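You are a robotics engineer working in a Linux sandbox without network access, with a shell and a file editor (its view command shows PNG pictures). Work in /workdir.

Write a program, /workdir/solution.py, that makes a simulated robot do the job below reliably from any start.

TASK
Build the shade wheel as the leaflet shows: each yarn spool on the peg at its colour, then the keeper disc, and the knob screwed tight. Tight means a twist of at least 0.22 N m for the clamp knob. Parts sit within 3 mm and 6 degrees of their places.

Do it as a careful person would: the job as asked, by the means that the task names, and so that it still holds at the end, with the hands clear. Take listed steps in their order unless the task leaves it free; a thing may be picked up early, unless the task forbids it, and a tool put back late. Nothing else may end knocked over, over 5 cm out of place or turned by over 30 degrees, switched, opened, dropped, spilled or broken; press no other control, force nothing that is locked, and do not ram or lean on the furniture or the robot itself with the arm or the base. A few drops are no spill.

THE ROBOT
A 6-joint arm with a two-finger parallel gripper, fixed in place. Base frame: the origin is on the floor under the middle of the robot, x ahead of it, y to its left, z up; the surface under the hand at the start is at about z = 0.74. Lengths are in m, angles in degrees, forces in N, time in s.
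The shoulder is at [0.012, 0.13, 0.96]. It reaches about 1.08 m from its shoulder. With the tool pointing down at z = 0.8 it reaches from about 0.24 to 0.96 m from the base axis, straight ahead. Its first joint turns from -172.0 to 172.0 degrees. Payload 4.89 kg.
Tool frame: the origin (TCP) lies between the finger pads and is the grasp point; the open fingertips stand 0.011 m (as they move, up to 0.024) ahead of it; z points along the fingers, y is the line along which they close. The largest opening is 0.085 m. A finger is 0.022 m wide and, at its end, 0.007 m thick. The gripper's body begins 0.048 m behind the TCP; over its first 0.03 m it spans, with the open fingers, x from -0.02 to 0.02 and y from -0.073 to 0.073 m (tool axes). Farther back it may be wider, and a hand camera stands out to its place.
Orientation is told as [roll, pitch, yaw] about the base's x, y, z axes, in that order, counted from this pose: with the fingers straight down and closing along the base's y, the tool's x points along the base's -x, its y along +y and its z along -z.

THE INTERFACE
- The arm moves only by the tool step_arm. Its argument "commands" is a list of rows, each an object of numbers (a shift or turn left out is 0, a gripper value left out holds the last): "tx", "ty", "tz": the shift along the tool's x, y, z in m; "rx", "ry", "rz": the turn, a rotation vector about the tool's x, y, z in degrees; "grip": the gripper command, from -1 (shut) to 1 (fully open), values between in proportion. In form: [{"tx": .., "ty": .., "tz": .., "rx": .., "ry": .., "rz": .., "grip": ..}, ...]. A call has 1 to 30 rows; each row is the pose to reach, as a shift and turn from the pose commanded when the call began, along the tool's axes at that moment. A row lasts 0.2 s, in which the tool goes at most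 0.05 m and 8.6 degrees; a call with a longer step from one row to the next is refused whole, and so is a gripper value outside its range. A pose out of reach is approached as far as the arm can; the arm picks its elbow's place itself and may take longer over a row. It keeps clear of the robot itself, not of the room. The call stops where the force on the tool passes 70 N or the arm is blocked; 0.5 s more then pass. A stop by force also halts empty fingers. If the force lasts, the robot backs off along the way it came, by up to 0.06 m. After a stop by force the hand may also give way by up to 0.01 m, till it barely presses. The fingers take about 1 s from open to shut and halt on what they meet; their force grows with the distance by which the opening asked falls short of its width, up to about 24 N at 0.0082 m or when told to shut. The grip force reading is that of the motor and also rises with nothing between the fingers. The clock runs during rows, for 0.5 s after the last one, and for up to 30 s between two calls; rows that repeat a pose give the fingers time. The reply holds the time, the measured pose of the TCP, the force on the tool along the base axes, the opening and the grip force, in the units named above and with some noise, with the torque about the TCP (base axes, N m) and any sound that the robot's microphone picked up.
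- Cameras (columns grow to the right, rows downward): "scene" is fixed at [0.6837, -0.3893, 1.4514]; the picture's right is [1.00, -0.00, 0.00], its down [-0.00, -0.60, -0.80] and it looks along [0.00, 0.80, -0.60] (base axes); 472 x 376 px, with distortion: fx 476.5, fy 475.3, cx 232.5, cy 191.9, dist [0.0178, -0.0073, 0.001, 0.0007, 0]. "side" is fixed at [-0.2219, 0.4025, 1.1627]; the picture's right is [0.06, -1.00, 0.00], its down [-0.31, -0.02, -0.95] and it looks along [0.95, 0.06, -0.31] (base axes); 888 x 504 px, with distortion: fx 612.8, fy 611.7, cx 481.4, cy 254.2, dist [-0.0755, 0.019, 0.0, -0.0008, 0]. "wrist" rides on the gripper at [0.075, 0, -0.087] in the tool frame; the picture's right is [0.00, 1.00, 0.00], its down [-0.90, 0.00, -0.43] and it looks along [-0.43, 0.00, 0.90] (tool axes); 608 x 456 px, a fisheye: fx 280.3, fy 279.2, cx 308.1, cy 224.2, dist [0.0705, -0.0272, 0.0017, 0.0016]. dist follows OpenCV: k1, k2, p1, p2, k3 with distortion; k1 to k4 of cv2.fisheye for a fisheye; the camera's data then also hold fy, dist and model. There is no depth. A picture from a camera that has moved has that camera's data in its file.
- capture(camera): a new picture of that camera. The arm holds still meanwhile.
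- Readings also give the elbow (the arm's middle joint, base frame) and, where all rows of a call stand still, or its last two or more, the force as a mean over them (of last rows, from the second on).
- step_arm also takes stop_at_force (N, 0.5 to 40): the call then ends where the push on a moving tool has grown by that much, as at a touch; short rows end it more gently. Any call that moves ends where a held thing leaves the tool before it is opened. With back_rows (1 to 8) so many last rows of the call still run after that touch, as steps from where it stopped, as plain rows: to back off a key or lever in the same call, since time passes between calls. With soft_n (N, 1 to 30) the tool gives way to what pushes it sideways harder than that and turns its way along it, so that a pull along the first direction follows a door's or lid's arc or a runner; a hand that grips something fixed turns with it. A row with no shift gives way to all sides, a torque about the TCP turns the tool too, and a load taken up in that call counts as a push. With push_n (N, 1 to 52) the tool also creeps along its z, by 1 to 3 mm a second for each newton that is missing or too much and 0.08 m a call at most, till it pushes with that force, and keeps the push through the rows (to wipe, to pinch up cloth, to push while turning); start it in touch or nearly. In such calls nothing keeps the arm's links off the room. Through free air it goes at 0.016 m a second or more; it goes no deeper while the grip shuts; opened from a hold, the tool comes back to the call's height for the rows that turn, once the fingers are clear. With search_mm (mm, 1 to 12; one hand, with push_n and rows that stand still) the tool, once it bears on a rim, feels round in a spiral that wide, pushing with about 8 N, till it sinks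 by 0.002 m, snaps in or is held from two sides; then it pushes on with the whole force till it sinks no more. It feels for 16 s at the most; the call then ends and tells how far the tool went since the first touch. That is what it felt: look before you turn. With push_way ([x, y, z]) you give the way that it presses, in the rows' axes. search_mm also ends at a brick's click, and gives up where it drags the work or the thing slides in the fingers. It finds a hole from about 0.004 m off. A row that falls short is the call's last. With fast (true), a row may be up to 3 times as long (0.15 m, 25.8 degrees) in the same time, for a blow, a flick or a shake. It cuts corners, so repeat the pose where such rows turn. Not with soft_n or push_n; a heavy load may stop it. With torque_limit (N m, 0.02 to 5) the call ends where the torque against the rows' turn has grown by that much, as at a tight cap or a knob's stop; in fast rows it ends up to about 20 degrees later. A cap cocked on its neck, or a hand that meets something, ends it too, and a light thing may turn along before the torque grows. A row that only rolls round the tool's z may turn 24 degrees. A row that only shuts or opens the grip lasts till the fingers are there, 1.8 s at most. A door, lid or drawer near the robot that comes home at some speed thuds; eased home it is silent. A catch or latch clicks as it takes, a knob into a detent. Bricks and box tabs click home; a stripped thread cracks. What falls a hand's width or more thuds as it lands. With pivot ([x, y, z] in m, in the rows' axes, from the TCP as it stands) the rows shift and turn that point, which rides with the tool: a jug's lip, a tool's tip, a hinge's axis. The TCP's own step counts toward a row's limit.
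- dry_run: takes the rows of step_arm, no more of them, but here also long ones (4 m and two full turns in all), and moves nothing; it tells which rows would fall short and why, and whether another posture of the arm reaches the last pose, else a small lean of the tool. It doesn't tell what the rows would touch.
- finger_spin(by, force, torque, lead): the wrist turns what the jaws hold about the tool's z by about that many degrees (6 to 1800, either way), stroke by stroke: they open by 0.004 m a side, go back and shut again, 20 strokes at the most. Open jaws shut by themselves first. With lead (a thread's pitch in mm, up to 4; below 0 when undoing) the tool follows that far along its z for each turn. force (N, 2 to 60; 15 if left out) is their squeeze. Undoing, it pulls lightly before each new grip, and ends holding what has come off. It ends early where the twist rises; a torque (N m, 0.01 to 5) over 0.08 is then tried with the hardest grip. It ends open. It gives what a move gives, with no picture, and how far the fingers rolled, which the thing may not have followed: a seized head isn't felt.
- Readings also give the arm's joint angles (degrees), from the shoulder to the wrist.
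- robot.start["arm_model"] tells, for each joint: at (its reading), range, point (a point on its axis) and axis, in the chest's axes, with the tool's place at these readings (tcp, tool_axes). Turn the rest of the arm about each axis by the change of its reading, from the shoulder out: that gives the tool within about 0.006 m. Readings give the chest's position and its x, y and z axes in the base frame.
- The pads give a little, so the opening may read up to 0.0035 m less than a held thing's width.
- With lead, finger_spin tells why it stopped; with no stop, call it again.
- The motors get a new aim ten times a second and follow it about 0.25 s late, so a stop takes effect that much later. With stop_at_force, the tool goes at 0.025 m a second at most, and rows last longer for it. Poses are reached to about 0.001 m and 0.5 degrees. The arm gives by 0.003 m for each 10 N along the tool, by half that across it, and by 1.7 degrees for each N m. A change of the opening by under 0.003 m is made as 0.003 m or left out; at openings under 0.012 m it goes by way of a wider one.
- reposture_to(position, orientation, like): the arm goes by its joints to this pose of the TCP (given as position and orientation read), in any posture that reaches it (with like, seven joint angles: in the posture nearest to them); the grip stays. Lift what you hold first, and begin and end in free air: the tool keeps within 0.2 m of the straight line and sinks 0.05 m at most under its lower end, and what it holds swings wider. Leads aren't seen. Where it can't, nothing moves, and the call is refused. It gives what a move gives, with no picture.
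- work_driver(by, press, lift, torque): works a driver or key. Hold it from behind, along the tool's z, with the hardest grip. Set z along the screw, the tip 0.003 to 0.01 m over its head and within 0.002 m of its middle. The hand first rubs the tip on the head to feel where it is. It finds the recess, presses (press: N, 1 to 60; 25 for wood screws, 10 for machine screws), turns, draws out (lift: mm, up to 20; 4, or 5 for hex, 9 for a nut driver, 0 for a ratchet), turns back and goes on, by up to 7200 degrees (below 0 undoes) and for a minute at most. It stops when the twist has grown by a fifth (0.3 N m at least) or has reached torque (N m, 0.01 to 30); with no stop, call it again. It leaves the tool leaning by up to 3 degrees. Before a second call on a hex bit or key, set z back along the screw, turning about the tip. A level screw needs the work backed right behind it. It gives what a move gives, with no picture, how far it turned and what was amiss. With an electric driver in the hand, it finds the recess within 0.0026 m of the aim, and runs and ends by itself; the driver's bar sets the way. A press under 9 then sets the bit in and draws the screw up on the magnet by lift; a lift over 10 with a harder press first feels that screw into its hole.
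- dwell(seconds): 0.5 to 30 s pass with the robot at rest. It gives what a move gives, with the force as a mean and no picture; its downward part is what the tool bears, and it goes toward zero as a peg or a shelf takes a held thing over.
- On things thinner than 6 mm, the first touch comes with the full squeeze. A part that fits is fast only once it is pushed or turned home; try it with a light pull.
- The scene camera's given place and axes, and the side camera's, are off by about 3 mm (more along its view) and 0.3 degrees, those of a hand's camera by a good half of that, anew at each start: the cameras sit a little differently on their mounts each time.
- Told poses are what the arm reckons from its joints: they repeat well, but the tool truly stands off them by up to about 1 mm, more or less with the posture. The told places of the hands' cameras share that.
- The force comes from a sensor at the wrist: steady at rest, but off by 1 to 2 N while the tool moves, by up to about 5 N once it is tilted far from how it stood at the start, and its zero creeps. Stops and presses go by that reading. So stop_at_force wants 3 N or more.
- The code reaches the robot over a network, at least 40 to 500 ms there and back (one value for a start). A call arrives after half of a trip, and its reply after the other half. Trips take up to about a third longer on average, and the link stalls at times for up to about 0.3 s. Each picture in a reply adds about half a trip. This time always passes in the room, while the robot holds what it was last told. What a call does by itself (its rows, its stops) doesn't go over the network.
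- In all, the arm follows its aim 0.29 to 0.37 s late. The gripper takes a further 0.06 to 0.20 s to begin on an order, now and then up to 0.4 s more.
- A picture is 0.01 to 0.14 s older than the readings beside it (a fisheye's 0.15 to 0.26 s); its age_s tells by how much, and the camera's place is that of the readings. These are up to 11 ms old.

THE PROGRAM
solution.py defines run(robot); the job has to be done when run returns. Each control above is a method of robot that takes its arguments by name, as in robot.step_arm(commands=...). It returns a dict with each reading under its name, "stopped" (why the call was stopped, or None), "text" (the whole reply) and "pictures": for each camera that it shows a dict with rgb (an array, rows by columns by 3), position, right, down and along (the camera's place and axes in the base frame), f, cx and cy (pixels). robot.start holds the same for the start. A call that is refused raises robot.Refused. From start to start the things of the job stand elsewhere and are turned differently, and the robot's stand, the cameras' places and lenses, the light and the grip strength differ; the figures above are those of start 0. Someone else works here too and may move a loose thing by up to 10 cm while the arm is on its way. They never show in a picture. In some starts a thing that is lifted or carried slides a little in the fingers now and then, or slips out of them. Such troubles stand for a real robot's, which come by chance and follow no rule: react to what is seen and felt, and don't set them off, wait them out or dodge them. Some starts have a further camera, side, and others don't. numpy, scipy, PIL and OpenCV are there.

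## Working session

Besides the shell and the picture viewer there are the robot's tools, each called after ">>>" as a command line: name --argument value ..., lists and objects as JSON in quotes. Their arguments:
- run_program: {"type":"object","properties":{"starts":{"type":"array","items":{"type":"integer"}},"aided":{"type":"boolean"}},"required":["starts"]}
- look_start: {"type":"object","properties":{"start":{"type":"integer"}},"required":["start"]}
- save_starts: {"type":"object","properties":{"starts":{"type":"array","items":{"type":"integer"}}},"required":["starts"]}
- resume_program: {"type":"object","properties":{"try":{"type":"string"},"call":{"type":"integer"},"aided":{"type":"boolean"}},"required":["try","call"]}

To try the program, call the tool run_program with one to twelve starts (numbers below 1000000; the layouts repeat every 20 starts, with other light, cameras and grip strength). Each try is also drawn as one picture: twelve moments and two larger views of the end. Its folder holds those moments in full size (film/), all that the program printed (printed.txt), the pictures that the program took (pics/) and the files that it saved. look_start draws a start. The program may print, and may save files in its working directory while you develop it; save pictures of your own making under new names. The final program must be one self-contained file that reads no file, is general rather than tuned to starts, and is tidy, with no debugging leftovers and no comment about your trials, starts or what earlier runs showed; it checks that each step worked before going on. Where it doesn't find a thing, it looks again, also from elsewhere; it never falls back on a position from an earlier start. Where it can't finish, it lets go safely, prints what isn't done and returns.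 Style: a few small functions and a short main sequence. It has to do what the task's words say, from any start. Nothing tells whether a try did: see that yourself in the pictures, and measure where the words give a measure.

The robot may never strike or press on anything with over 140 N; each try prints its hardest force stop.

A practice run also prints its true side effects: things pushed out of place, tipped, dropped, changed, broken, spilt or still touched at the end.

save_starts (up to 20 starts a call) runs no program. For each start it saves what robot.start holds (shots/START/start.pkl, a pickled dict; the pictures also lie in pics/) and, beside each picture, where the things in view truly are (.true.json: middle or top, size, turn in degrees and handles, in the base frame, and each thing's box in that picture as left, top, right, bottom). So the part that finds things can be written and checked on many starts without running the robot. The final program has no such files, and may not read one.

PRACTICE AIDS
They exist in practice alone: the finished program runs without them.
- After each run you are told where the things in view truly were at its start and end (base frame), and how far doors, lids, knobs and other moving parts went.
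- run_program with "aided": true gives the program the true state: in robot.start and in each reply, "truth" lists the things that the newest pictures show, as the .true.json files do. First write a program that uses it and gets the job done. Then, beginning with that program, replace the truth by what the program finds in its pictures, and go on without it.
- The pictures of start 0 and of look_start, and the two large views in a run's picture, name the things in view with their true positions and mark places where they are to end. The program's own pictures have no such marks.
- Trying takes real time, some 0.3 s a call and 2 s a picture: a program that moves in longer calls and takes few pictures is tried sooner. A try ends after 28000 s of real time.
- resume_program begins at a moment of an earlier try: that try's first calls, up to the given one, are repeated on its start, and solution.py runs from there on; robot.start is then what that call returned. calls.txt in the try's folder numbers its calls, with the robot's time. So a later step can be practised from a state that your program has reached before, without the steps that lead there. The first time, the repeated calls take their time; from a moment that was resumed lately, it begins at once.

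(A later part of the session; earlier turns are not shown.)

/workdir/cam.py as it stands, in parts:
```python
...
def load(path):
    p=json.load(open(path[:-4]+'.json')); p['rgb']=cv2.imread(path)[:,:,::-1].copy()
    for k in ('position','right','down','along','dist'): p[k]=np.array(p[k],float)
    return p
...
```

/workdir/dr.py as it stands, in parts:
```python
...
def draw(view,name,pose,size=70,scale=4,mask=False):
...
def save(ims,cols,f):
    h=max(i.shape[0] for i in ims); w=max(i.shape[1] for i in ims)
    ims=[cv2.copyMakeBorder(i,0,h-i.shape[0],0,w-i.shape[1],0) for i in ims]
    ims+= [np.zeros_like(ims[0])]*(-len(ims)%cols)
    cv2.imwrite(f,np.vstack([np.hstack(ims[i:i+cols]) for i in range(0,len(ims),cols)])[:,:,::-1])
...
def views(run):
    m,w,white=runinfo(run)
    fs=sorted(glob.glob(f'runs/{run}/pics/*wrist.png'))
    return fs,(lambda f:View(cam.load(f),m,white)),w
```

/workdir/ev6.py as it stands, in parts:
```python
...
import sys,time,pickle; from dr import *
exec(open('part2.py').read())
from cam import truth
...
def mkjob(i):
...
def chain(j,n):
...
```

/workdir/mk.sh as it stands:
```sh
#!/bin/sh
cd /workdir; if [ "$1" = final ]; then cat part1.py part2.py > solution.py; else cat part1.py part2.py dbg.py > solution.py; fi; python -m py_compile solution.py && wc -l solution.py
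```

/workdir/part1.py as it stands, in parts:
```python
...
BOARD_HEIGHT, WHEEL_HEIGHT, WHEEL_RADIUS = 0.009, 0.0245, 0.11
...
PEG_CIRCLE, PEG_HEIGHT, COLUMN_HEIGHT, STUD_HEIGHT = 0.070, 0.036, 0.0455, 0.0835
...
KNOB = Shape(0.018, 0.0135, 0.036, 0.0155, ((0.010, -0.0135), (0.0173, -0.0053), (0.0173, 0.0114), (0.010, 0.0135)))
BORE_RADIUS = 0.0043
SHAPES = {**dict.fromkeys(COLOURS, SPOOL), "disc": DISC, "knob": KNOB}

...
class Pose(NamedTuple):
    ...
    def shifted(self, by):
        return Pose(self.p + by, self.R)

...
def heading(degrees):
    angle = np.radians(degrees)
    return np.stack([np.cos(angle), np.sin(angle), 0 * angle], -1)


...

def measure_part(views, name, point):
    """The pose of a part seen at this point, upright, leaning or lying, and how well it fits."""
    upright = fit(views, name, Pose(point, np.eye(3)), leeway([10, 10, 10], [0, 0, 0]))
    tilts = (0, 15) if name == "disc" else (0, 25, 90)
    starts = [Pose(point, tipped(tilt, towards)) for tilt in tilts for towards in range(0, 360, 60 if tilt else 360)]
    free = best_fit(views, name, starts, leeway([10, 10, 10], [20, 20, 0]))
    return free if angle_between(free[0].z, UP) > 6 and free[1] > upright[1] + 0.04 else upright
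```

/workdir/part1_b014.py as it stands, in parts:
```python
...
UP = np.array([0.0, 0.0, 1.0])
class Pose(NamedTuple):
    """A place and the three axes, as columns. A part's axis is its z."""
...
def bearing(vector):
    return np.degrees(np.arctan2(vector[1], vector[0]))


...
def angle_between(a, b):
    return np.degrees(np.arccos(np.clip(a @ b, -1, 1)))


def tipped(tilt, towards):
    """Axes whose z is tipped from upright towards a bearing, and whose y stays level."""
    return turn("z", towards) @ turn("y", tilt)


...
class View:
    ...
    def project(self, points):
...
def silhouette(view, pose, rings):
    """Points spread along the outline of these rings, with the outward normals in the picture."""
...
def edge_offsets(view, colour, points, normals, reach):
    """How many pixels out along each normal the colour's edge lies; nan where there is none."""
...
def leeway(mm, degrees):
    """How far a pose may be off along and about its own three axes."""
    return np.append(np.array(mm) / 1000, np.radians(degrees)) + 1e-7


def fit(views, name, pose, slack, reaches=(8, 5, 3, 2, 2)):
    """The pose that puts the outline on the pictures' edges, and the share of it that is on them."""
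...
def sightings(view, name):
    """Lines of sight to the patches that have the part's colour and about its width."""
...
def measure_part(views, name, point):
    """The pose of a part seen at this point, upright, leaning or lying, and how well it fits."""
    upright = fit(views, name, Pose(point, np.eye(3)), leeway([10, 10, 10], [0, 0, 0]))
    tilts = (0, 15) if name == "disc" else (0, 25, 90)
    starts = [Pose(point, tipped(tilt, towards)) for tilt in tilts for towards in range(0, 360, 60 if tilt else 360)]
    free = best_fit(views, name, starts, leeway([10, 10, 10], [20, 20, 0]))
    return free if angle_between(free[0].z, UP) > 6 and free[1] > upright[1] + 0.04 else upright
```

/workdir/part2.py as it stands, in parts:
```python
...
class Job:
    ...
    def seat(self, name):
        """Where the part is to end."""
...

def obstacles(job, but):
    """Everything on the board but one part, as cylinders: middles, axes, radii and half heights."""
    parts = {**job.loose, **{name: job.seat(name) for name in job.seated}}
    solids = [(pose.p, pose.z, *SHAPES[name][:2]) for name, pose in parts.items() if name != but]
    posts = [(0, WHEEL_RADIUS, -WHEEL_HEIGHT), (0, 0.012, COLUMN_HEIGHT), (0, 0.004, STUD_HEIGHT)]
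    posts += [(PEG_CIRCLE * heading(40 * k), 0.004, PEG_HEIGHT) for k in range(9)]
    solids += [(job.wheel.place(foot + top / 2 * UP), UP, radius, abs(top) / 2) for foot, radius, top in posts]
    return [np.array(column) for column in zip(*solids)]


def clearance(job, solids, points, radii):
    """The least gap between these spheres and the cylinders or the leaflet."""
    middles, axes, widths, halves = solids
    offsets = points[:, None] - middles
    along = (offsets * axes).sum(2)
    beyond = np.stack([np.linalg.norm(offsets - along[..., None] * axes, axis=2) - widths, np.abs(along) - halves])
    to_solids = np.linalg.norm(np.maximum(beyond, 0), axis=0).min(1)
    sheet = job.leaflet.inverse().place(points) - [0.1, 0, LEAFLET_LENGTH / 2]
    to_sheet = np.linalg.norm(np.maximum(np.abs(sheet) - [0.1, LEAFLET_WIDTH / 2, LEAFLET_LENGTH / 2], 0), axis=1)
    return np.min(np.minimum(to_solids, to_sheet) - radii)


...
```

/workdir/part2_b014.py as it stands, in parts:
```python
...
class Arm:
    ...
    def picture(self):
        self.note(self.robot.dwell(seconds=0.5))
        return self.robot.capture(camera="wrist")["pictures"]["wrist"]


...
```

>>> run_program --starts '[41,43,44,51,53,59]'

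```text
start 41: the program ran to its end; ended at 996 s after 538 calls; force stops 0; side effects: none; picture: runs/015_start41/film.png
truly, at the start (base frame, m): wheel base middle [0.514, 0.398, 0.803], turned -44.0 degrees; red yarn spool middle [0.337, 0.485, 0.771], turned 135.0 degrees; orange yarn spool middle [0.726, 0.136, 0.771], turned 124.0 degrees; yellow yarn spool middle [0.363, 0.711, 0.771], turned -125.0 degrees; green yarn spool middle [0.561, 0.216, 0.771], turned 155.0 degrees; teal yarn spool middle [0.199, 0.436, 0.762], turned 162.0 degrees; blue yarn spool middle [0.456, 0.616, 0.771], turned -52.0 degrees; purple yarn spool middle [0.634, 0.277, 0.771], turned -149.0 degrees; pink yarn spool middle [0.313, 0.575, 0.771], turned -14.0 degrees; brown yarn spool middle [0.4, 0.549, 0.771], turned 135.0 degrees; keeper disc middle [0.782, 0.238, 0.76], turned 135.0 degrees; clamp knob middle [0.729, 0.354, 0.762], turned 135.0 degrees; tie-dyed t-shirt middle [0.128, 0.76, 0.772], its own corners (two of the hem, then the upper outer ends) [[0.068, 0.813, 0.741], [0.125, 0.767, 0.741], [0.093, 0.655, 0.741], [0.143, 0.853, 0.741]], the middle of its top edge [0.171, 0.684, 0.745], 21% lying open
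truly, at the end (base frame, m): wheel base middle [0.514, 0.398, 0.803], turned -44.0 degrees; red yarn spool middle [0.465, 0.347, 0.795], turned 7.0 degrees; orange yarn spool middle [0.509, 0.328, 0.795], turned 106.0 degrees; yellow yarn spool middle [0.555, 0.342, 0.795], turned 159.0 degrees; green yarn spool middle [0.581, 0.382, 0.795], turned 174.0 degrees; teal yarn spool middle [0.577, 0.429, 0.795], turned 177.0 degrees; blue yarn spool middle [0.542, 0.463, 0.795], turned -135.0 degrees; purple yarn spool middle [0.494, 0.465, 0.795], turned -162.0 degrees; pink yarn spool middle [0.455, 0.436, 0.795], turned -19.0 degrees; brown yarn spool middle [0.444, 0.39, 0.795], turned 171.0 degrees; keeper disc middle [0.513, 0.398, 0.83], turned 140.0 degrees; clamp knob middle [0.514, 0.398, 0.855], turned 91.0 degrees; yarn board middle [0.535, 0.414, 0.744], turned -45.0 degrees; shade wheel leaflet middle [0.725, 0.604, 0.873], turned -45.0 degrees
red: DROP 0.88
yellow: DROP 0.82
disc: DROP 0.32
knob: DROP 0.89
The shade wheel is built and its knob is tight.

start 43: the program ran to its end; ended at 959 s after 504 calls; force stops 0; side effects: none; picture: runs/015_start43/film.png
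truly, at the start (base frame, m): wheel base middle [0.585, -0.05, 0.803], turned 93.0 degrees; red yarn spool middle [0.482, 0.137, 0.771], turned -108.0 degrees; orange yarn spool middle [0.475, -0.3, 0.771], turned 154.0 degrees; yellow yarn spool middle [0.762, 0.278, 0.771], turned -18.0 degrees; green yarn spool middle [0.56, -0.268, 0.771], turned -136.0 degrees; teal yarn spool middle [0.476, 0.254, 0.771], turned 154.0 degrees; blue yarn spool middle [0.721, 0.126, 0.771], turned 157.0 degrees; purple yarn spool middle [0.637, -0.268, 0.771], turned 117.0 degrees; pink yarn spool middle [0.637, 0.295, 0.771], turned -164.0 degrees; brown yarn spool middle [0.636, 0.123, 0.771], turned -120.0 degrees; keeper disc middle [0.658, -0.403, 0.76], turned 176.0 degrees; clamp knob middle [0.701, -0.234, 0.762], turned -71.0 degrees
truly, at the end (base frame, m): wheel base middle [0.585, -0.05, 0.803], turned 93.0 degrees; red yarn spool middle [0.656, -0.046, 0.795], turned -179.0 degrees; orange yarn spool middle [0.637, -0.002, 0.795], turned 140.0 degrees; yellow yarn spool middle [0.594, 0.019, 0.795], turned -50.0 degrees; green yarn spool middle [0.548, 0.009, 0.795], turned -103.0 degrees; teal yarn spool middle [0.518, -0.029, 0.795], turned 177.0 degrees; blue yarn spool middle [0.52, -0.076, 0.795], turned 78.0 degrees; purple yarn spool middle [0.552, -0.112, 0.795], turned 107.0 degrees; pink yarn spool middle [0.6, -0.119, 0.795], turned 149.0 degrees; brown yarn spool middle [0.641, -0.093, 0.795], turned -79.0 degrees; keeper disc middle [0.585, -0.05, 0.83], turned -165.0 degrees; clamp knob middle [0.585, -0.05, 0.855], turned -25.0 degrees; yarn board middle [0.621, -0.085, 0.744], turned -90.0 degrees; shade wheel leaflet middle [0.89, -0.085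, 0.873], turned -90.0 degrees
teal: it has moved
purple: DROP 0.54
pink: stopped in row 6: the held thing left the tool; the commanded pose is now the measured one
brown: DROP 0.31
disc: DROP 0.30
knob: DROP 1.04
The shade wheel is built and its knob is tight.

start 44: the program ran to its end; ended at 832 s after 512 calls; force stops 0; side effects: none; picture: runs/015_start44/film.png
truly, at the start (base frame, m): wheel base middle [0.662, 0.471, 0.803], turned -45.0 degrees; red yarn spool middle [0.403, 0.482, 0.771], turned 102.0 degrees; orange yarn spool middle [0.819, 0.188, 0.771], turned 43.0 degrees; yellow yarn spool middle [0.478, 0.776, 0.771], turned 69.0 degrees; green yarn spool middle [0.638, 0.233, 0.771], turned -21.0 degrees; teal yarn spool middle [0.356, 0.526, 0.771], turned 66.0 degrees; blue yarn spool middle [0.539, 0.649, 0.771], turned -172.0 degrees; purple yarn spool middle [0.768, 0.322, 0.771], turned 135.0 degrees; pink yarn spool middle [0.436, 0.633, 0.771], turned 52.0 degrees; brown yarn spool middle [0.506, 0.584, 0.771], turned 135.0 degrees; keeper disc middle [0.888, 0.273, 0.76], turned 135.0 degrees; clamp knob middle [0.849, 0.417, 0.762], turned -96.0 degrees
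truly, at the end (base frame, m): wheel base middle [0.662, 0.471, 0.803], turned -45.0 degrees; red yarn spool middle [0.612, 0.421, 0.795], turned -16.0 degrees; orange yarn spool middle [0.655, 0.401, 0.795], turned 16.0 degrees; yellow yarn spool middle [0.702, 0.413, 0.795], turned -13.0 degrees; green yarn spool middle [0.73, 0.453, 0.795], turned -72.0 degrees; teal yarn spool middle [0.726, 0.5, 0.795], turned 95.0 degrees; blue yarn spool middle [0.691, 0.535, 0.795], turned 105.0 degrees; purple yarn spool middle [0.644, 0.539, 0.795], turned 125.0 degrees; pink yarn spool middle [0.604, 0.511, 0.795], turned 13.0 degrees; brown yarn spool middle [0.592, 0.465, 0.795], turned 175.0 degrees; keeper disc middle [0.662, 0.471, 0.83], turned 130.0 degrees; clamp knob middle [0.785, 0.433, 0.765], turned -136.0 degrees; yarn board middle [0.641, 0.45, 0.744], turned -45.0 degrees; tie-dyed t-shirt middle [0.234, 0.795, 0.772], its own corners (two of the hem, then the upper outer ends) [[0.174, 0.848, 0.741], [0.231, 0.802, 0.741], [0.199, 0.691, 0.741], [0.249, 0.888, 0.741]], the middle of its top edge [0.277, 0.719, 0.745], 21% lying open
yellow: DROP 0.62
green: DROP 0.65
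disc: DROP 1.05
knob: DROP 1.02
knob: there is no room to grasp it
knob: there is no room to grasp it
knob: there is no room to grasp it
knob: there is no room to grasp it
knob: there is no room to grasp it
knob: there is no room to grasp it
Stopped: the knob part could not be put on. Not done: knob

start 51: the program ran to its end; ended at 1110 s after 532 calls; force stops 0; side effects: none; picture: runs/015_start51/film.png
truly, at the start (base frame, m): wheel base middle [0.556, 0.436, 0.803], turned -45.0 degrees; red yarn spool middle [0.33, 0.52, 0.771], turned -43.0 degrees; orange yarn spool middle [0.684, 0.138, 0.771], turned -113.0 degrees; yellow yarn spool middle [0.351, 0.723, 0.771], turned -117.0 degrees; green yarn spool middle [0.5, 0.237, 0.771], turned 32.0 degrees; teal yarn spool middle [0.24, 0.557, 0.771], turned 167.0 degrees; blue yarn spool middle [0.458, 0.649, 0.771], turned 28.0 degrees; purple yarn spool middle [0.66, 0.272, 0.771], turned -78.0 degrees; pink yarn spool middle [0.268, 0.622, 0.771], turned -105.0 degrees; brown yarn spool middle [0.395, 0.506, 0.771], turned 40.0 degrees; keeper disc middle [0.796, 0.228, 0.76], turned 147.0 degrees; clamp knob middle [0.723, 0.337, 0.762], turned -160.0 degrees; tie-dyed t-shirt middle [0.128, 0.76, 0.772], its own corners (two of the hem, then the upper outer ends) [[0.068, 0.813, 0.741], [0.125, 0.767, 0.741], [0.093, 0.655, 0.741], [0.143, 0.853, 0.741]], the middle of its top edge [0.171, 0.684, 0.745], 21% lying open
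truly, at the end (base frame, m): wheel base middle [0.556, 0.435, 0.803], turned -45.0 degrees; red yarn spool middle [0.506, 0.386, 0.795], turned -114.0 degrees; orange yarn spool middle [0.549, 0.366, 0.795], turned -136.0 degrees; yellow yarn spool middle [0.595, 0.378, 0.795], turned -147.0 degrees; green yarn spool middle [0.623, 0.418, 0.795], turned 45.0 degrees; teal yarn spool middle [0.619, 0.465, 0.795], turned 177.0 degrees; blue yarn spool middle [0.586, 0.5, 0.795], turned -53.0 degrees; purple yarn spool middle [0.537, 0.503, 0.795], turned -91.0 degrees; pink yarn spool middle [0.499, 0.475, 0.795], turned -116.0 degrees; brown yarn spool middle [0.486, 0.429, 0.795], turned 151.0 degrees; keeper disc middle [0.555, 0.435, 0.83], turned 170.0 degrees; clamp knob middle [0.556, 0.435, 0.855], turned -95.0 degrees; yarn board middle [0.535, 0.414, 0.744], turned -45.0 degrees; shade wheel leaflet middle [0.733, 0.604, 0.873], turned -46.0 degrees
red: it has moved
pink: DROP 0.25
brown: DROP 0.64
disc: DROP 0.95
knob: DROP 0.65
The shade wheel is built and its knob is tight.

start 53: the program ran to its end; ended at 1121 s after 520 calls; force stops 0; side effects: none; picture: runs/015_start53/film.png
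truly, at the start (base frame, m): wheel base middle [0.626, 0.365, 0.803], turned -45.0 degrees; red yarn spool middle [0.378, 0.484, 0.771], turned 61.0 degrees; orange yarn spool middle [0.694, 0.134, 0.771], turned -175.0 degrees; yellow yarn spool middle [0.432, 0.695, 0.771], turned -68.0 degrees; green yarn spool middle [0.6, 0.159, 0.771], turned -84.0 degrees; teal yarn spool middle [0.248, 0.476, 0.771], turned -75.0 degrees; blue yarn spool middle [0.532, 0.513, 0.771], turned -116.0 degrees; purple yarn spool middle [0.733, 0.216, 0.771], turned 135.0 degrees; pink yarn spool middle [0.347, 0.579, 0.771], turned 95.0 degrees; brown yarn spool middle [0.461, 0.475, 0.771], turned -35.0 degrees; keeper disc middle [0.838, 0.146, 0.76], turned -125.0 degrees; clamp knob middle [0.815, 0.32, 0.762], turned -37.0 degrees
truly, at the end (base frame, m): wheel base middle [0.626, 0.365, 0.803], turned -45.0 degrees; red yarn spool middle [0.576, 0.315, 0.795], turned 32.0 degrees; orange yarn spool middle [0.62, 0.295, 0.795], turned 169.0 degrees; yellow yarn spool middle [0.666, 0.308, 0.795], turned -99.0 degrees; green yarn spool middle [0.694, 0.347, 0.795], turned -58.0 degrees; teal yarn spool middle [0.69, 0.394, 0.795], turned -61.0 degrees; blue yarn spool middle [0.656, 0.429, 0.795], turned 124.0 degrees; purple yarn spool middle [0.608, 0.433, 0.795], turned 135.0 degrees; pink yarn spool middle [0.569, 0.405, 0.795], turned 61.0 degrees; brown yarn spool middle [0.556, 0.359, 0.795], turned 8.0 degrees; keeper disc middle [0.626, 0.365, 0.83], turned -52.0 degrees; clamp knob middle [0.626, 0.365, 0.855], turned -142.0 degrees; yarn board middle [0.605, 0.344, 0.744], turned -45.0 degrees; shade wheel leaflet middle [0.816, 0.532, 0.873], turned -45.0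 degrees
red: DROP 0.58
blue: DROP 0.64
disc: DROP 0.73
knob: DROP 0.46
The shade wheel is built and its knob is tight.

start 59: the program ran to its end; ended at 708 s after 489 calls; force stops 0; side effects: none; picture: runs/015_start59/film.png
truly, at the start (base frame, m): wheel base middle [0.614, 0.394, 0.803], turned 124.0 degrees; red yarn spool middle [0.408, 0.45, 0.771], turned 14.0 degrees; orange yarn spool middle [0.74, 0.11, 0.771], turned -90.0 degrees; yellow yarn spool middle [0.439, 0.685, 0.771], turned 3.0 degrees; green yarn spool middle [0.665, 0.148, 0.771], turned 160.0 degrees; teal yarn spool middle [0.345, 0.535, 0.771], turned -37.0 degrees; blue yarn spool middle [0.582, 0.61, 0.771], turned -14.0 degrees; purple yarn spool middle [0.742, 0.259, 0.771], turned -105.0 degrees; pink yarn spool middle [0.369, 0.643, 0.771], turned 44.0 degrees; brown yarn spool middle [0.503, 0.512, 0.771], turned 135.0 degrees; keeper disc middle [0.886, 0.202, 0.76], turned 135.0 degrees; clamp knob middle [0.821, 0.342, 0.762], turned -8.0 degrees; tie-dyed t-shirt middle [0.234, 0.724, 0.772], its own corners (two of the hem, then the upper outer ends) [[0.174, 0.777, 0.741], [0.231, 0.732, 0.741], [0.199, 0.62, 0.741], [0.249, 0.817, 0.741]], the middle of its top edge [0.277, 0.649, 0.745], 21% lying open
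truly, at the end (base frame, m): wheel base middle [0.614, 0.394, 0.803], turned 124.0 degrees; red yarn spool middle [0.673, 0.433, 0.795], turned 58.0 degrees; orange yarn spool middle [0.634, 0.462, 0.795], turned -117.0 degrees; yellow yarn spool middle [0.586, 0.458, 0.795], turned -40.0 degrees; green yarn spool middle [0.551, 0.425, 0.795], turned 178.0 degrees; teal yarn spool middle [0.546, 0.378, 0.795], turned -22.0 degrees; blue yarn spool middle [0.573, 0.338, 0.795], turned 51.0 degrees; purple yarn spool middle [0.618, 0.325, 0.795], turned -121.0 degrees; pink yarn spool middle [0.662, 0.343, 0.795], turned -3.0 degrees; brown yarn spool middle [0.684, 0.386, 0.795], turned 131.0 degrees; keeper disc middle [0.614, 0.395, 0.831], turned 148.0 degrees; clamp knob middle [0.662, 0.394, 0.837], turned 8.0 degrees; yarn board middle [0.637, 0.378, 0.744], turned -45.0 degrees; tie-dyed t-shirt middle [0.234, 0.724, 0.772], its own corners (two of the hem, then the upper outer ends) [[0.174, 0.777, 0.741], [0.231, 0.732, 0.741], [0.199, 0.62, 0.741], [0.249, 0.817, 0.741]], the middle of its top edge [0.277, 0.649, 0.745], 21% lying open
yellow: DROP 0.54
teal: DROP 1.03
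disc: DROP 0.49
knob: DROP 0.96
knob: there is no room to grasp it
knob: there is no room to grasp it
knob: there is no room to grasp it
knob: there is no room to grasp it
knob: there is no room to grasp it
knob: there is no room to grasp it
Stopped: the knob part could not be put on. Not done: knob
```

```bash
cd /workdir; for s in 41 43 44 51 53 59; do echo == $s; awk '/DROP/{c=1} c&&/locate/{print; c=0}' runs/015_start$s/debug.txt /dev/null | head -0; grep "locate\|plan_grasp knob" runs/015_start$s/debug.txt | grep "knob" | head -5 | cut -c1-120; done; python - <<'EOF'
from dr import *
ims=[]
for run,p in (('015_start44',[.785,.433,.765]),('015_start59',[.662,.394,.837])):
    fs,V,w=views(run); vs=[V(f) for f in fs[-5:-3]]
    P,s=measure_part(vs,'knob',np.array(p)); print(P.p,angle_between(P.z,UP),bearing(P.z),s)
    ims+=[draw(v,'knob',P,size=75,scale=3) for v in vs]
save(ims,4,'v/a.png')
EOF
```

```text
== 41
  locate knob -> P([729.6, 354.1, 761.8] t0.0@0 x@-101.0) 
   plan_grasp knob -> (P([729.6, 354.1, 777.3] t0.0@0 x@-151.0), P([0.0, 0.0, 15.5] t0.0@0 x@180.0)) 
  locate knob -> P([782.7, 337.9, 764.5] t52.4@171 x@171.1) 
   plan_grasp knob -> (P([772.6, 338.9, 776.2] t40.6@-6 x@-21.7), P([0.0, 0.0, 15.5] t12.0@180 x@180.0)) 
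  locate knob -> P([694.8, 398.3, 761.1] t0.0@0 x@-96.0) 
== 43
  locate knob -> P([700.8, -234.1, 762.5] t0.0@0 x@111.6) 
   plan_grasp knob -> (P([700.8, -234.1, 778.0] t0.0@0 x@161.6), P([0.0, 0.0, 15.5] t0.0@0 x@180.0)) 
  locate knob -> P([671.8, -236.8, 757.9] t0.0@0 x@172.0) 
   plan_grasp knob -> (P([671.8, -236.8, 773.4] t0.0@0 x@162.0), P([0.0, 0.0, 15.5] t0.0@0 x@180.0)) 
  locate knob -> P([740.7, 189.1, 763.5] t0.0@0 x@-176.9) 
== 44
  locate knob -> P([848.5, 417.4, 761.4] t0.0@0 x@133.8) 
   plan_grasp knob -> (P([848.5, 417.4, 776.9] t0.0@0 x@-156.2), P([0.0, 0.0, 15.5] t0.0@0 x@180.0)) 
  locate knob -> P([784.5, 433.0, 766.1] t50.8@118 x@117.9) 
   plan_grasp knob -> None 
  locate knob -> P([784.4, 432.8, 765.6] t50.4@118 x@118.1) 
== 51
  locate knob -> P([725.4, 333.8, 762.9] t0.0@0 x@147.0) 
   plan_grasp knob -> (P([725.4, 333.8, 778.4] t0.0@0 x@-153.0), P([0.0, 0.0, 15.5] t0.0@0 x@180.0)) 
  locate knob -> P([637.3, 385.0, 787.3] t0.0@0 x@-121.8) 
   plan_grasp knob -> (P([640.4, 383.0, 804.4] t12.0@148 x@148.2), P([0.0, 0.0, 17.5] t12.0@0 x@180.0)) 
  locate knob -> P([375.6, 435.1, 762.3] t0.0@0 x@-20.2) 
== 53
  locate knob -> P([815.2, 319.9, 762.3] t0.0@0 x@-132.7) 
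   plan_grasp knob -> (P([815.2, 319.9, 777.8] t0.0@0 x@-152.7), P([0.0, 0.0, 15.5] t0.0@0 x@180.0)) 
  locate knob -> P([802.5, 314.7, 764.7] t15.0@-153 x@27.4) 
   plan_grasp knob -> (P([794.9, 305.3, 774.4] t51.1@51 x@-139.4), P([0.0, 0.0, 15.5] t65.0@0 x@0.0)) 
  locate knob -> P([453.0, 391.5, 767.1] t80.8@94 x@94.4) 
== 59
  locate knob -> P([828.9, 352.8, 761.8] t0.0@0 x@154.5) 
   plan_grasp knob -> (P([828.9, 352.8, 777.3] t0.0@0 x@-155.5), P([0.0, 0.0, 15.5] t0.0@0 x@180.0)) 
  locate knob -> P([662.3, 394.4, 836.4] t0.0@0 x@4.5) 
   plan_grasp knob -> None 
  locate knob -> P([662.3, 394.4, 836.8] t0.0@0 x@-43.9) 
[0.78450517 0.43295578 0.76536979] 50.09142770482682 118.38505939907635 0.8157894736842105
[0.66235664 0.39432953 0.83650475] 0.0 81.76703240327404 0.9298245614035088
```

View /workdir/v/a.png

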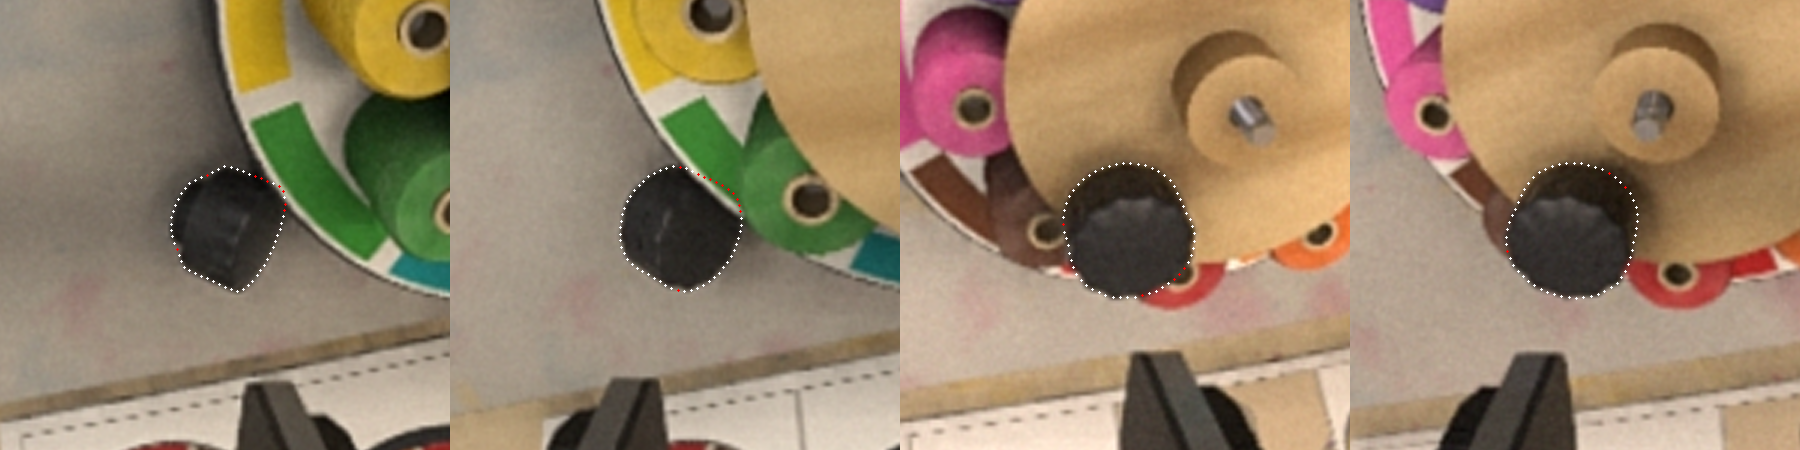

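```bash
cd /workdir && for s in 43 53; do n=$(grep -n "locate knob" runs/015_start$s/debug.txt | sed -n 2p | cut -d: -f1); sed -n "$((n-1)),\$p" runs/015_start$s/debug.txt | grep -v "call\|track_wheel\|survey" | cut -c1-110 | head -22; echo; done; cat > kn.py <<'EOF'
from dr import *
def near(run,p,n=2):
    fs,V,w=views(run); out=[]
    for f in fs[::-1][:60][::-1]:
        pic=cam.load(f); c=np.array(pic['position'])
        if np.linalg.norm(c-p)<.3:
            v=V(f)
            if any(np.linalg.norm(np.cross(p-v.camera.p,r))<.007 for r in sightings(v,'knob')): out.append((f,v))
    return out
CASES=[('015_start43',[.6718,-.2368,.7579]),('015_start53',[.8025,.3147,.7647]),('015_start53',[.453,.3915,.767]),('015_start41',[.7827,.3379,.7645])]
if __name__=='__main__':
  ims=[]
  for run,p in CASES:
    p=np.array(p); L=near(run,p); print([f[-13:] for f,v in L])
    for f,v in L[:2]:
        c=v.project(p); M=np.array([[4,0,(36-c[0])*4],[0,4,(36-c[1])*4]]); im=cv2.warpAffine(v.picture['rgb'],M,(288,288),flags=cv2.INTER_CUBIC)
        ims.append((255*(im/255.)**.6).astype(np.uint8))
  save(ims,4,'v/a.png')
EOF
python kn.py
```

```text
      measure knob (P([671.8, -236.8, 757.9] t0.0@172 x@-0.0), 0.965)
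  locate knob -> P([671.8, -236.8, 757.9] t0.0@0 x@172.0) 
   plan_grasp knob -> (P([671.8, -236.8, 773.4] t0.0@0 x@162.0), P([0.0, 0.0, 15.5] t0.0@0 x@180.0)) 
    pregrasp [-0.2  0.1  0.3] sup 0.96
  pick knob -> True 
   measure_hold -> True hold [-0.7  0.  17.6] tilt [2.3 0. ] sup 0.63
  slip_on -> None 
  start_thread -> None 
      measure knob (P([740.7, 189.1, 763.5] t0.0@-177 x@-0.0), 0.947)
  locate knob -> P([740.7, 189.1, 763.5] t0.0@0 x@-176.9) 
   plan_grasp knob -> (P([740.7, 189.1, 779.0] t0.0@0 x@-166.9), P([0.0, 0.0, 15.5] t0.0@0 x@180.0)) 
    pregrasp [ 0.7  0.2 -0.5] sup 0.93
  pick knob -> True 
   measure_hold -> True hold [-0.4 -0.  16.4] tilt [ 1.3 -0. ] sup 0.77
  slip_on -> None 
  start_thread -> None 
      measure knob (P([585.3, -50.2, 862.0] t0.0@22 x@0.0), 0.886)
  locate knob -> P([585.3, -50.2, 862.0] t0.0@0 x@22.3) 
 mount knob -> None 
      measure knob (P([584.6, -50.1, 855.0] t0.0@-145 x@-0.0), 0.798)
  locate knob -> P([584.6, -50.1, 855.0] t0.0@0 x@-145.2) 
 tighten -> None 

      measure knob (P([802.5, 314.7, 764.7] t15.0@-153 x@9.1), 0.886)
  locate knob -> P([802.5, 314.7, 764.7] t15.0@-153 x@27.4) 
   plan_grasp knob -> (P([794.9, 305.3, 774.4] t51.1@51 x@-139.4), P([0.0, 0.0, 15.5] t65.0@0 x@0.0)) 
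    pregrasp [-0.6 -1.  -3.6] sup 0.58
  pick knob -> False 
  plan_rest -> P([449.6, 390.0, 781.7] t25.0@90 x@90.0) 
  measure_hold -> False hold [ 0.   0.  15.5] tilt [51.9  0. ] sup 0.42
  plan_rest -> P([449.6, 390.0, 781.7] t25.0@90 x@90.0) 
      measure knob (P([453.0, 391.5, 767.1] t80.8@94 x@66.5), 0.860)
  locate knob -> P([453.0, 391.5, 767.1] t80.8@94 x@94.4) 
   plan_grasp knob -> (P([452.3, 400.5, 779.7] t35.8@-86 x@-85.6), P([0.0, 0.0, 15.5] t45.0@180 x@180.0)) 
    pregrasp [-0.9  0.2 -0.4] sup 0.82
  pick knob -> False 
  plan_rest -> P([438.8, 394.6, 774.1] t45.0@10 x@-170.0) 
  measure_hold -> True hold [-0.   0.1 15.3] tilt [-41.4  -0.2] sup 0.68
  plan_rest -> P([438.6, 396.5, 773.6] t46.3@-0 x@-179.8) 
      measure knob (P([450.3, 396.5, 762.6] t0.0@-80 x@0.0), 0.982)
  locate knob -> P([450.3, 396.5, 762.6] t0.0@0 x@-79.5) 
   plan_grasp knob -> (P([450.3, 396.5, 778.1] t0.0@0 x@-139.5), P([0.0, 0.0, 15.5] t0.0@0 x@180.0)) 
    pregrasp [-0.4  0.2 -0.2] sup 0.98
  pick knob -> True 
   measure_hold -> True hold [-0.2  0.  15.4] tilt [0.8 0. ] sup 0.74

['481_wrist.png', '485_wrist.png', '490_wrist.png']
['476_wrist.png', '479_wrist.png', '484_wrist.png']
['501_wrist.png', '525_wrist.png', '528_wrist.png', '533_wrist.png']
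['515_wrist.png', '518_wrist.png', '525_wrist.png']
```

View /workdir/v/a.png

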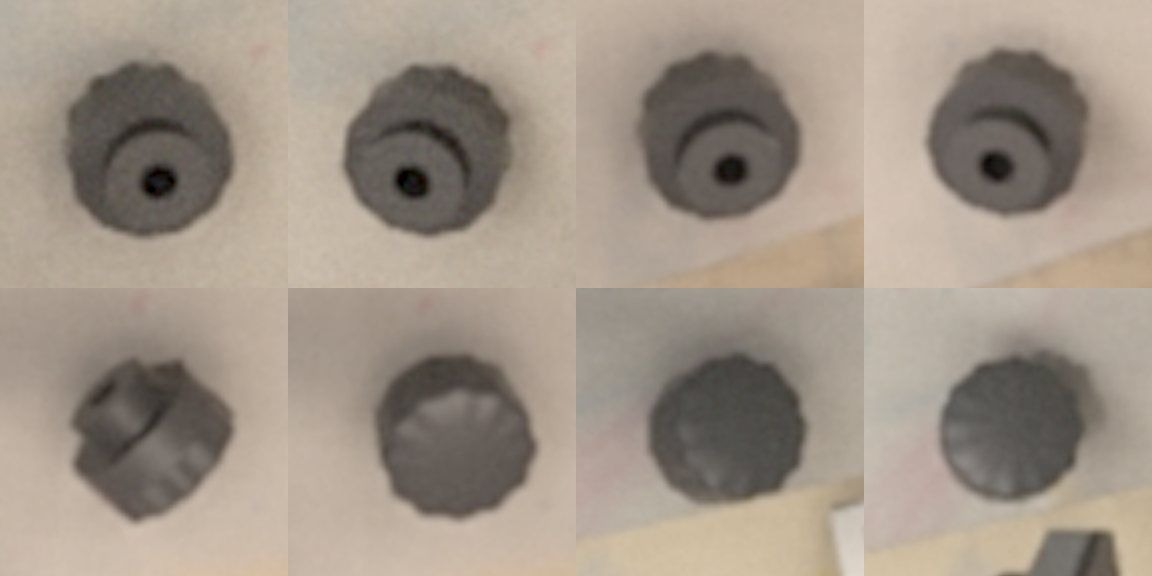

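```bash
cd /workdir
python - <<'EOF'
from kn import *
for run,p in CASES[:2]:
    p=np.array(p); vs=[v for f,v in near(run,p)[:2]]
    P,s=fit(vs,'knob',Pose(p,tipped(180,0)),leeway([10,10,10],[0,0,0])); print(P.p,s)
    for r in (.0025,.003,.0035,.004,.0043):
        o=np.concatenate([edge_offsets(v,'dark',*silhouette(v,P,[(r,-.0135)]),2) for v in vs]); print('  ',r,np.isnan(o).mean().round(2),np.nanmean(o).round(2),np.nanstd(o).round(2))
EOF
```

```text
[ 0.67181961 -0.23678388  0.76393981] 0.9736842105263158
   0.0025 0.0 1.61 0.42
   0.003 0.0 0.93 0.4
   0.0035 0.0 0.37 0.37
   0.004 0.0 -0.19 0.34
   0.0043 0.0 -0.49 0.43
[0.80195816 0.31434038 0.76429356] 0.9736842105263158
   0.0025 0.0 1.41 0.49
   0.003 0.0 0.85 0.48
   0.0035 0.0 0.29 0.47
   0.004 0.0 -0.2 0.53
   0.0043 0.0 -0.56 0.52
```

```bash
cd /workdir && python - <<'EOF'
def rep(s,a,b):
    assert s.count(a)==1,(s.count(a),a)
    return s.replace(a,b)
s=open('part1.py').read()
s=rep(s,'BORE_RADIUS = 0.0043\n','BORE_RADIUS, THREAD_RADIUS = 0.0043, 0.0038\n')
s=rep(s,'''def measure_part(views, name, point):
    """The pose of a part seen at this point, upright, leaning or lying, and how well it fits."""
''','''def upturned_knob(views, point):
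    """The pose and fit of the knob if it stands on its head, else None. Only its dark thread tells."""
    pose, support = fit(views, "knob", Pose(point, tipped(180, 0)), leeway([10, 10, 10], [0, 0, 0]))
    mouth = [(THREAD_RADIUS, -KNOB.half_height)]
    offsets = [edge_offsets(view, "dark", *silhouette(view, pose, mouth), 2) for view in views]
    return (pose, support) if np.mean(np.abs(offsets) < 1) > 0.6 else None


def measure_part(views, name, point):
    """The pose of a part seen at this point, upright, leaning or lying, and how well it fits."""
    if name == "knob" and (upturned := upturned_knob(views, point)):
        return upturned
''')
open('part1.py','w').write(s)
s=open('part2.py').read()
a=s.index('def obstacles'); b=s.index('def clearance')
s=s[:a]+'''def obstacles(job, but):
    """Everything on the board but one part, as cylinders: middles, axes, radii and half heights."""
    wheel = job.wheel
    solids = [(wheel, WHEEL_RADIUS, -WHEEL_HEIGHT, 0), (wheel, 0.012, 0, COLUMN_HEIGHT), (wheel, 0.004, 0, STUD_HEIGHT)]
    solids += [(wheel.shifted(wheel.R @ heading(40 * k) * PEG_CIRCLE), 0.004, 0, PEG_HEIGHT) for k in range(9)]
    for name, pose in {**job.loose, **{name: job.seat(name) for name in job.seated}}.items():
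        if name != but:
            radius, half, width, _, rings = SHAPES[name]
            solids += [(pose, radius, -half, rings[-1][1]), (pose, width / 2, -half, half)]
    rows = [(pose.p + pose.z * (low + top) / 2, pose.z, radius, (top - low) / 2) for pose, radius, low, top in solids]
    return [np.array(column) for column in zip(*rows)]


'''+s[b:]
open('part2.py','w').write(s)
EOF
cat > ev11.py <<'EOF'
from kn import *
import os
out=[]
for d in sorted(glob.glob('runs/01[345]_*')):
    run=d[5:]; P=[np.array(m.split(','),float)/1e3 for m in re.findall(r'locate knob -> P\(\[([^\]]*)\]',open(d+'/debug.txt').read())]
    if not P: continue
    fs,V,w=views(run); fs=fs[-45:]; C=[np.array(cam.load(f)['position']) for f in fs]; cache={}
    for p in {tuple(np.round(p,2)):p for p in P}.values():
        for k in range(len(fs)-1):
            if .09<np.linalg.norm(C[k]-C[k+1])<.125 and max(np.linalg.norm(C[k]-p),np.linalg.norm(C[k+1]-p))<.28 and abs(np.linalg.norm(C[k]-p)-np.linalg.norm(C[k+1]-p))<.01:
                vs=[cache.setdefault(f,V(f)) for f in fs[k:k+2]]
                pose,s=fit(vs,'knob',Pose(p,tipped(180,0)),leeway([10,10,10],[0,0,0]))
                if s<.5: continue
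                o=[edge_offsets(v,'dark',*silhouette(v,pose,[(THREAD_RADIUS,-.0135)]),2) for v in vs]
                out.append((round(float(np.mean(np.abs(o)<1)),2),round(float(s),2),run,np.round(p,3).tolist()))
print(len(out)); [print(x) for x in sorted(out)[::-1][:8]]
EOF
python ev11.py; python - <<'EOF'
from ev6 import *
for i,p,t in ((3,[.6718,-.2368,.7635],180),(13,[.802,.3143,.764],180),(19,[.6623,.3944,.8365],0),(4,[.7845,.433,.7655],50)):
    j=mkjob(i); j.seated=list(SHAPES)[:-1]; j.loose={'knob':Pose(np.array(p),tipped(t,118))}; print(i,chain(j,'knob'))
EOF
python ev6.py | grep ":"
```

```text
127
(1.0, 0.97, '015_start53', [0.802, 0.315, 0.765])
(0.96, 0.97, '015_start43', [0.672, -0.237, 0.758])
(0.08, 0.56, '015_start51', [0.376, 0.435, 0.762])
(0.0, 1.0, '015_start44', [0.848, 0.417, 0.761])
(0.0, 1.0, '014_start66', [0.725, 0.388, 0.762])
(0.0, 1.0, '014_start37', [0.555, 0.432, 0.762])
(0.0, 1.0, '014_start30', [0.686, 0.42, 0.761])
(0.0, 1.0, '014_start27', [0.811, 0.336, 0.762])
3 ['135/l45/g34', '45/l46/g22', '0/l0/g46', 'seat g12']
13 ['135/l45/g25', '45/l45/g33', '0/l0/g34', 'seat g12']
19 ['0/l0/g6', 'seat g12']
4 ['NOGRASP']
0 disc:12/l12/g106 0/l0/g68 seat g15 | knob:12/l12/g25 0/l0/g32 seat g12 minseat 12 1s
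2 yellow:12/l12/g14 0/l0/g47 seat g14 minseat 12 1s
6 yellow:105/l25/g7 45/l45/g12 0/l0/g34 seat g14 minseat 12 1s
7 green:90/l0/g119 45/l45/g21 0/l0/g34 seat g14 minseat 12 1s
8 red:90/l0/g9 45/l45/g15 0/l0/g34 seat g14 minseat 12 1s
10 green:90/l0/g118 45/l45/g28 0/l0/g34 seat g14 minseat 12 1s
12 yellow:105/l15/g57 45/l45/g26 0/l0/g32 seat g14 minseat 12 1s
17 teal:90/l0/g119 45/l45/g20 0/l0/g38 seat g14 | disc:12/l12/g81 0/l0/g143 seat g15 | knob:12/l12/g30 0/l0/g38 seat g12 minseat 12 1s
18 green:90/l0/g142 45/l45/g16 0/l0/g36 seat g14 minseat 12 1s
```

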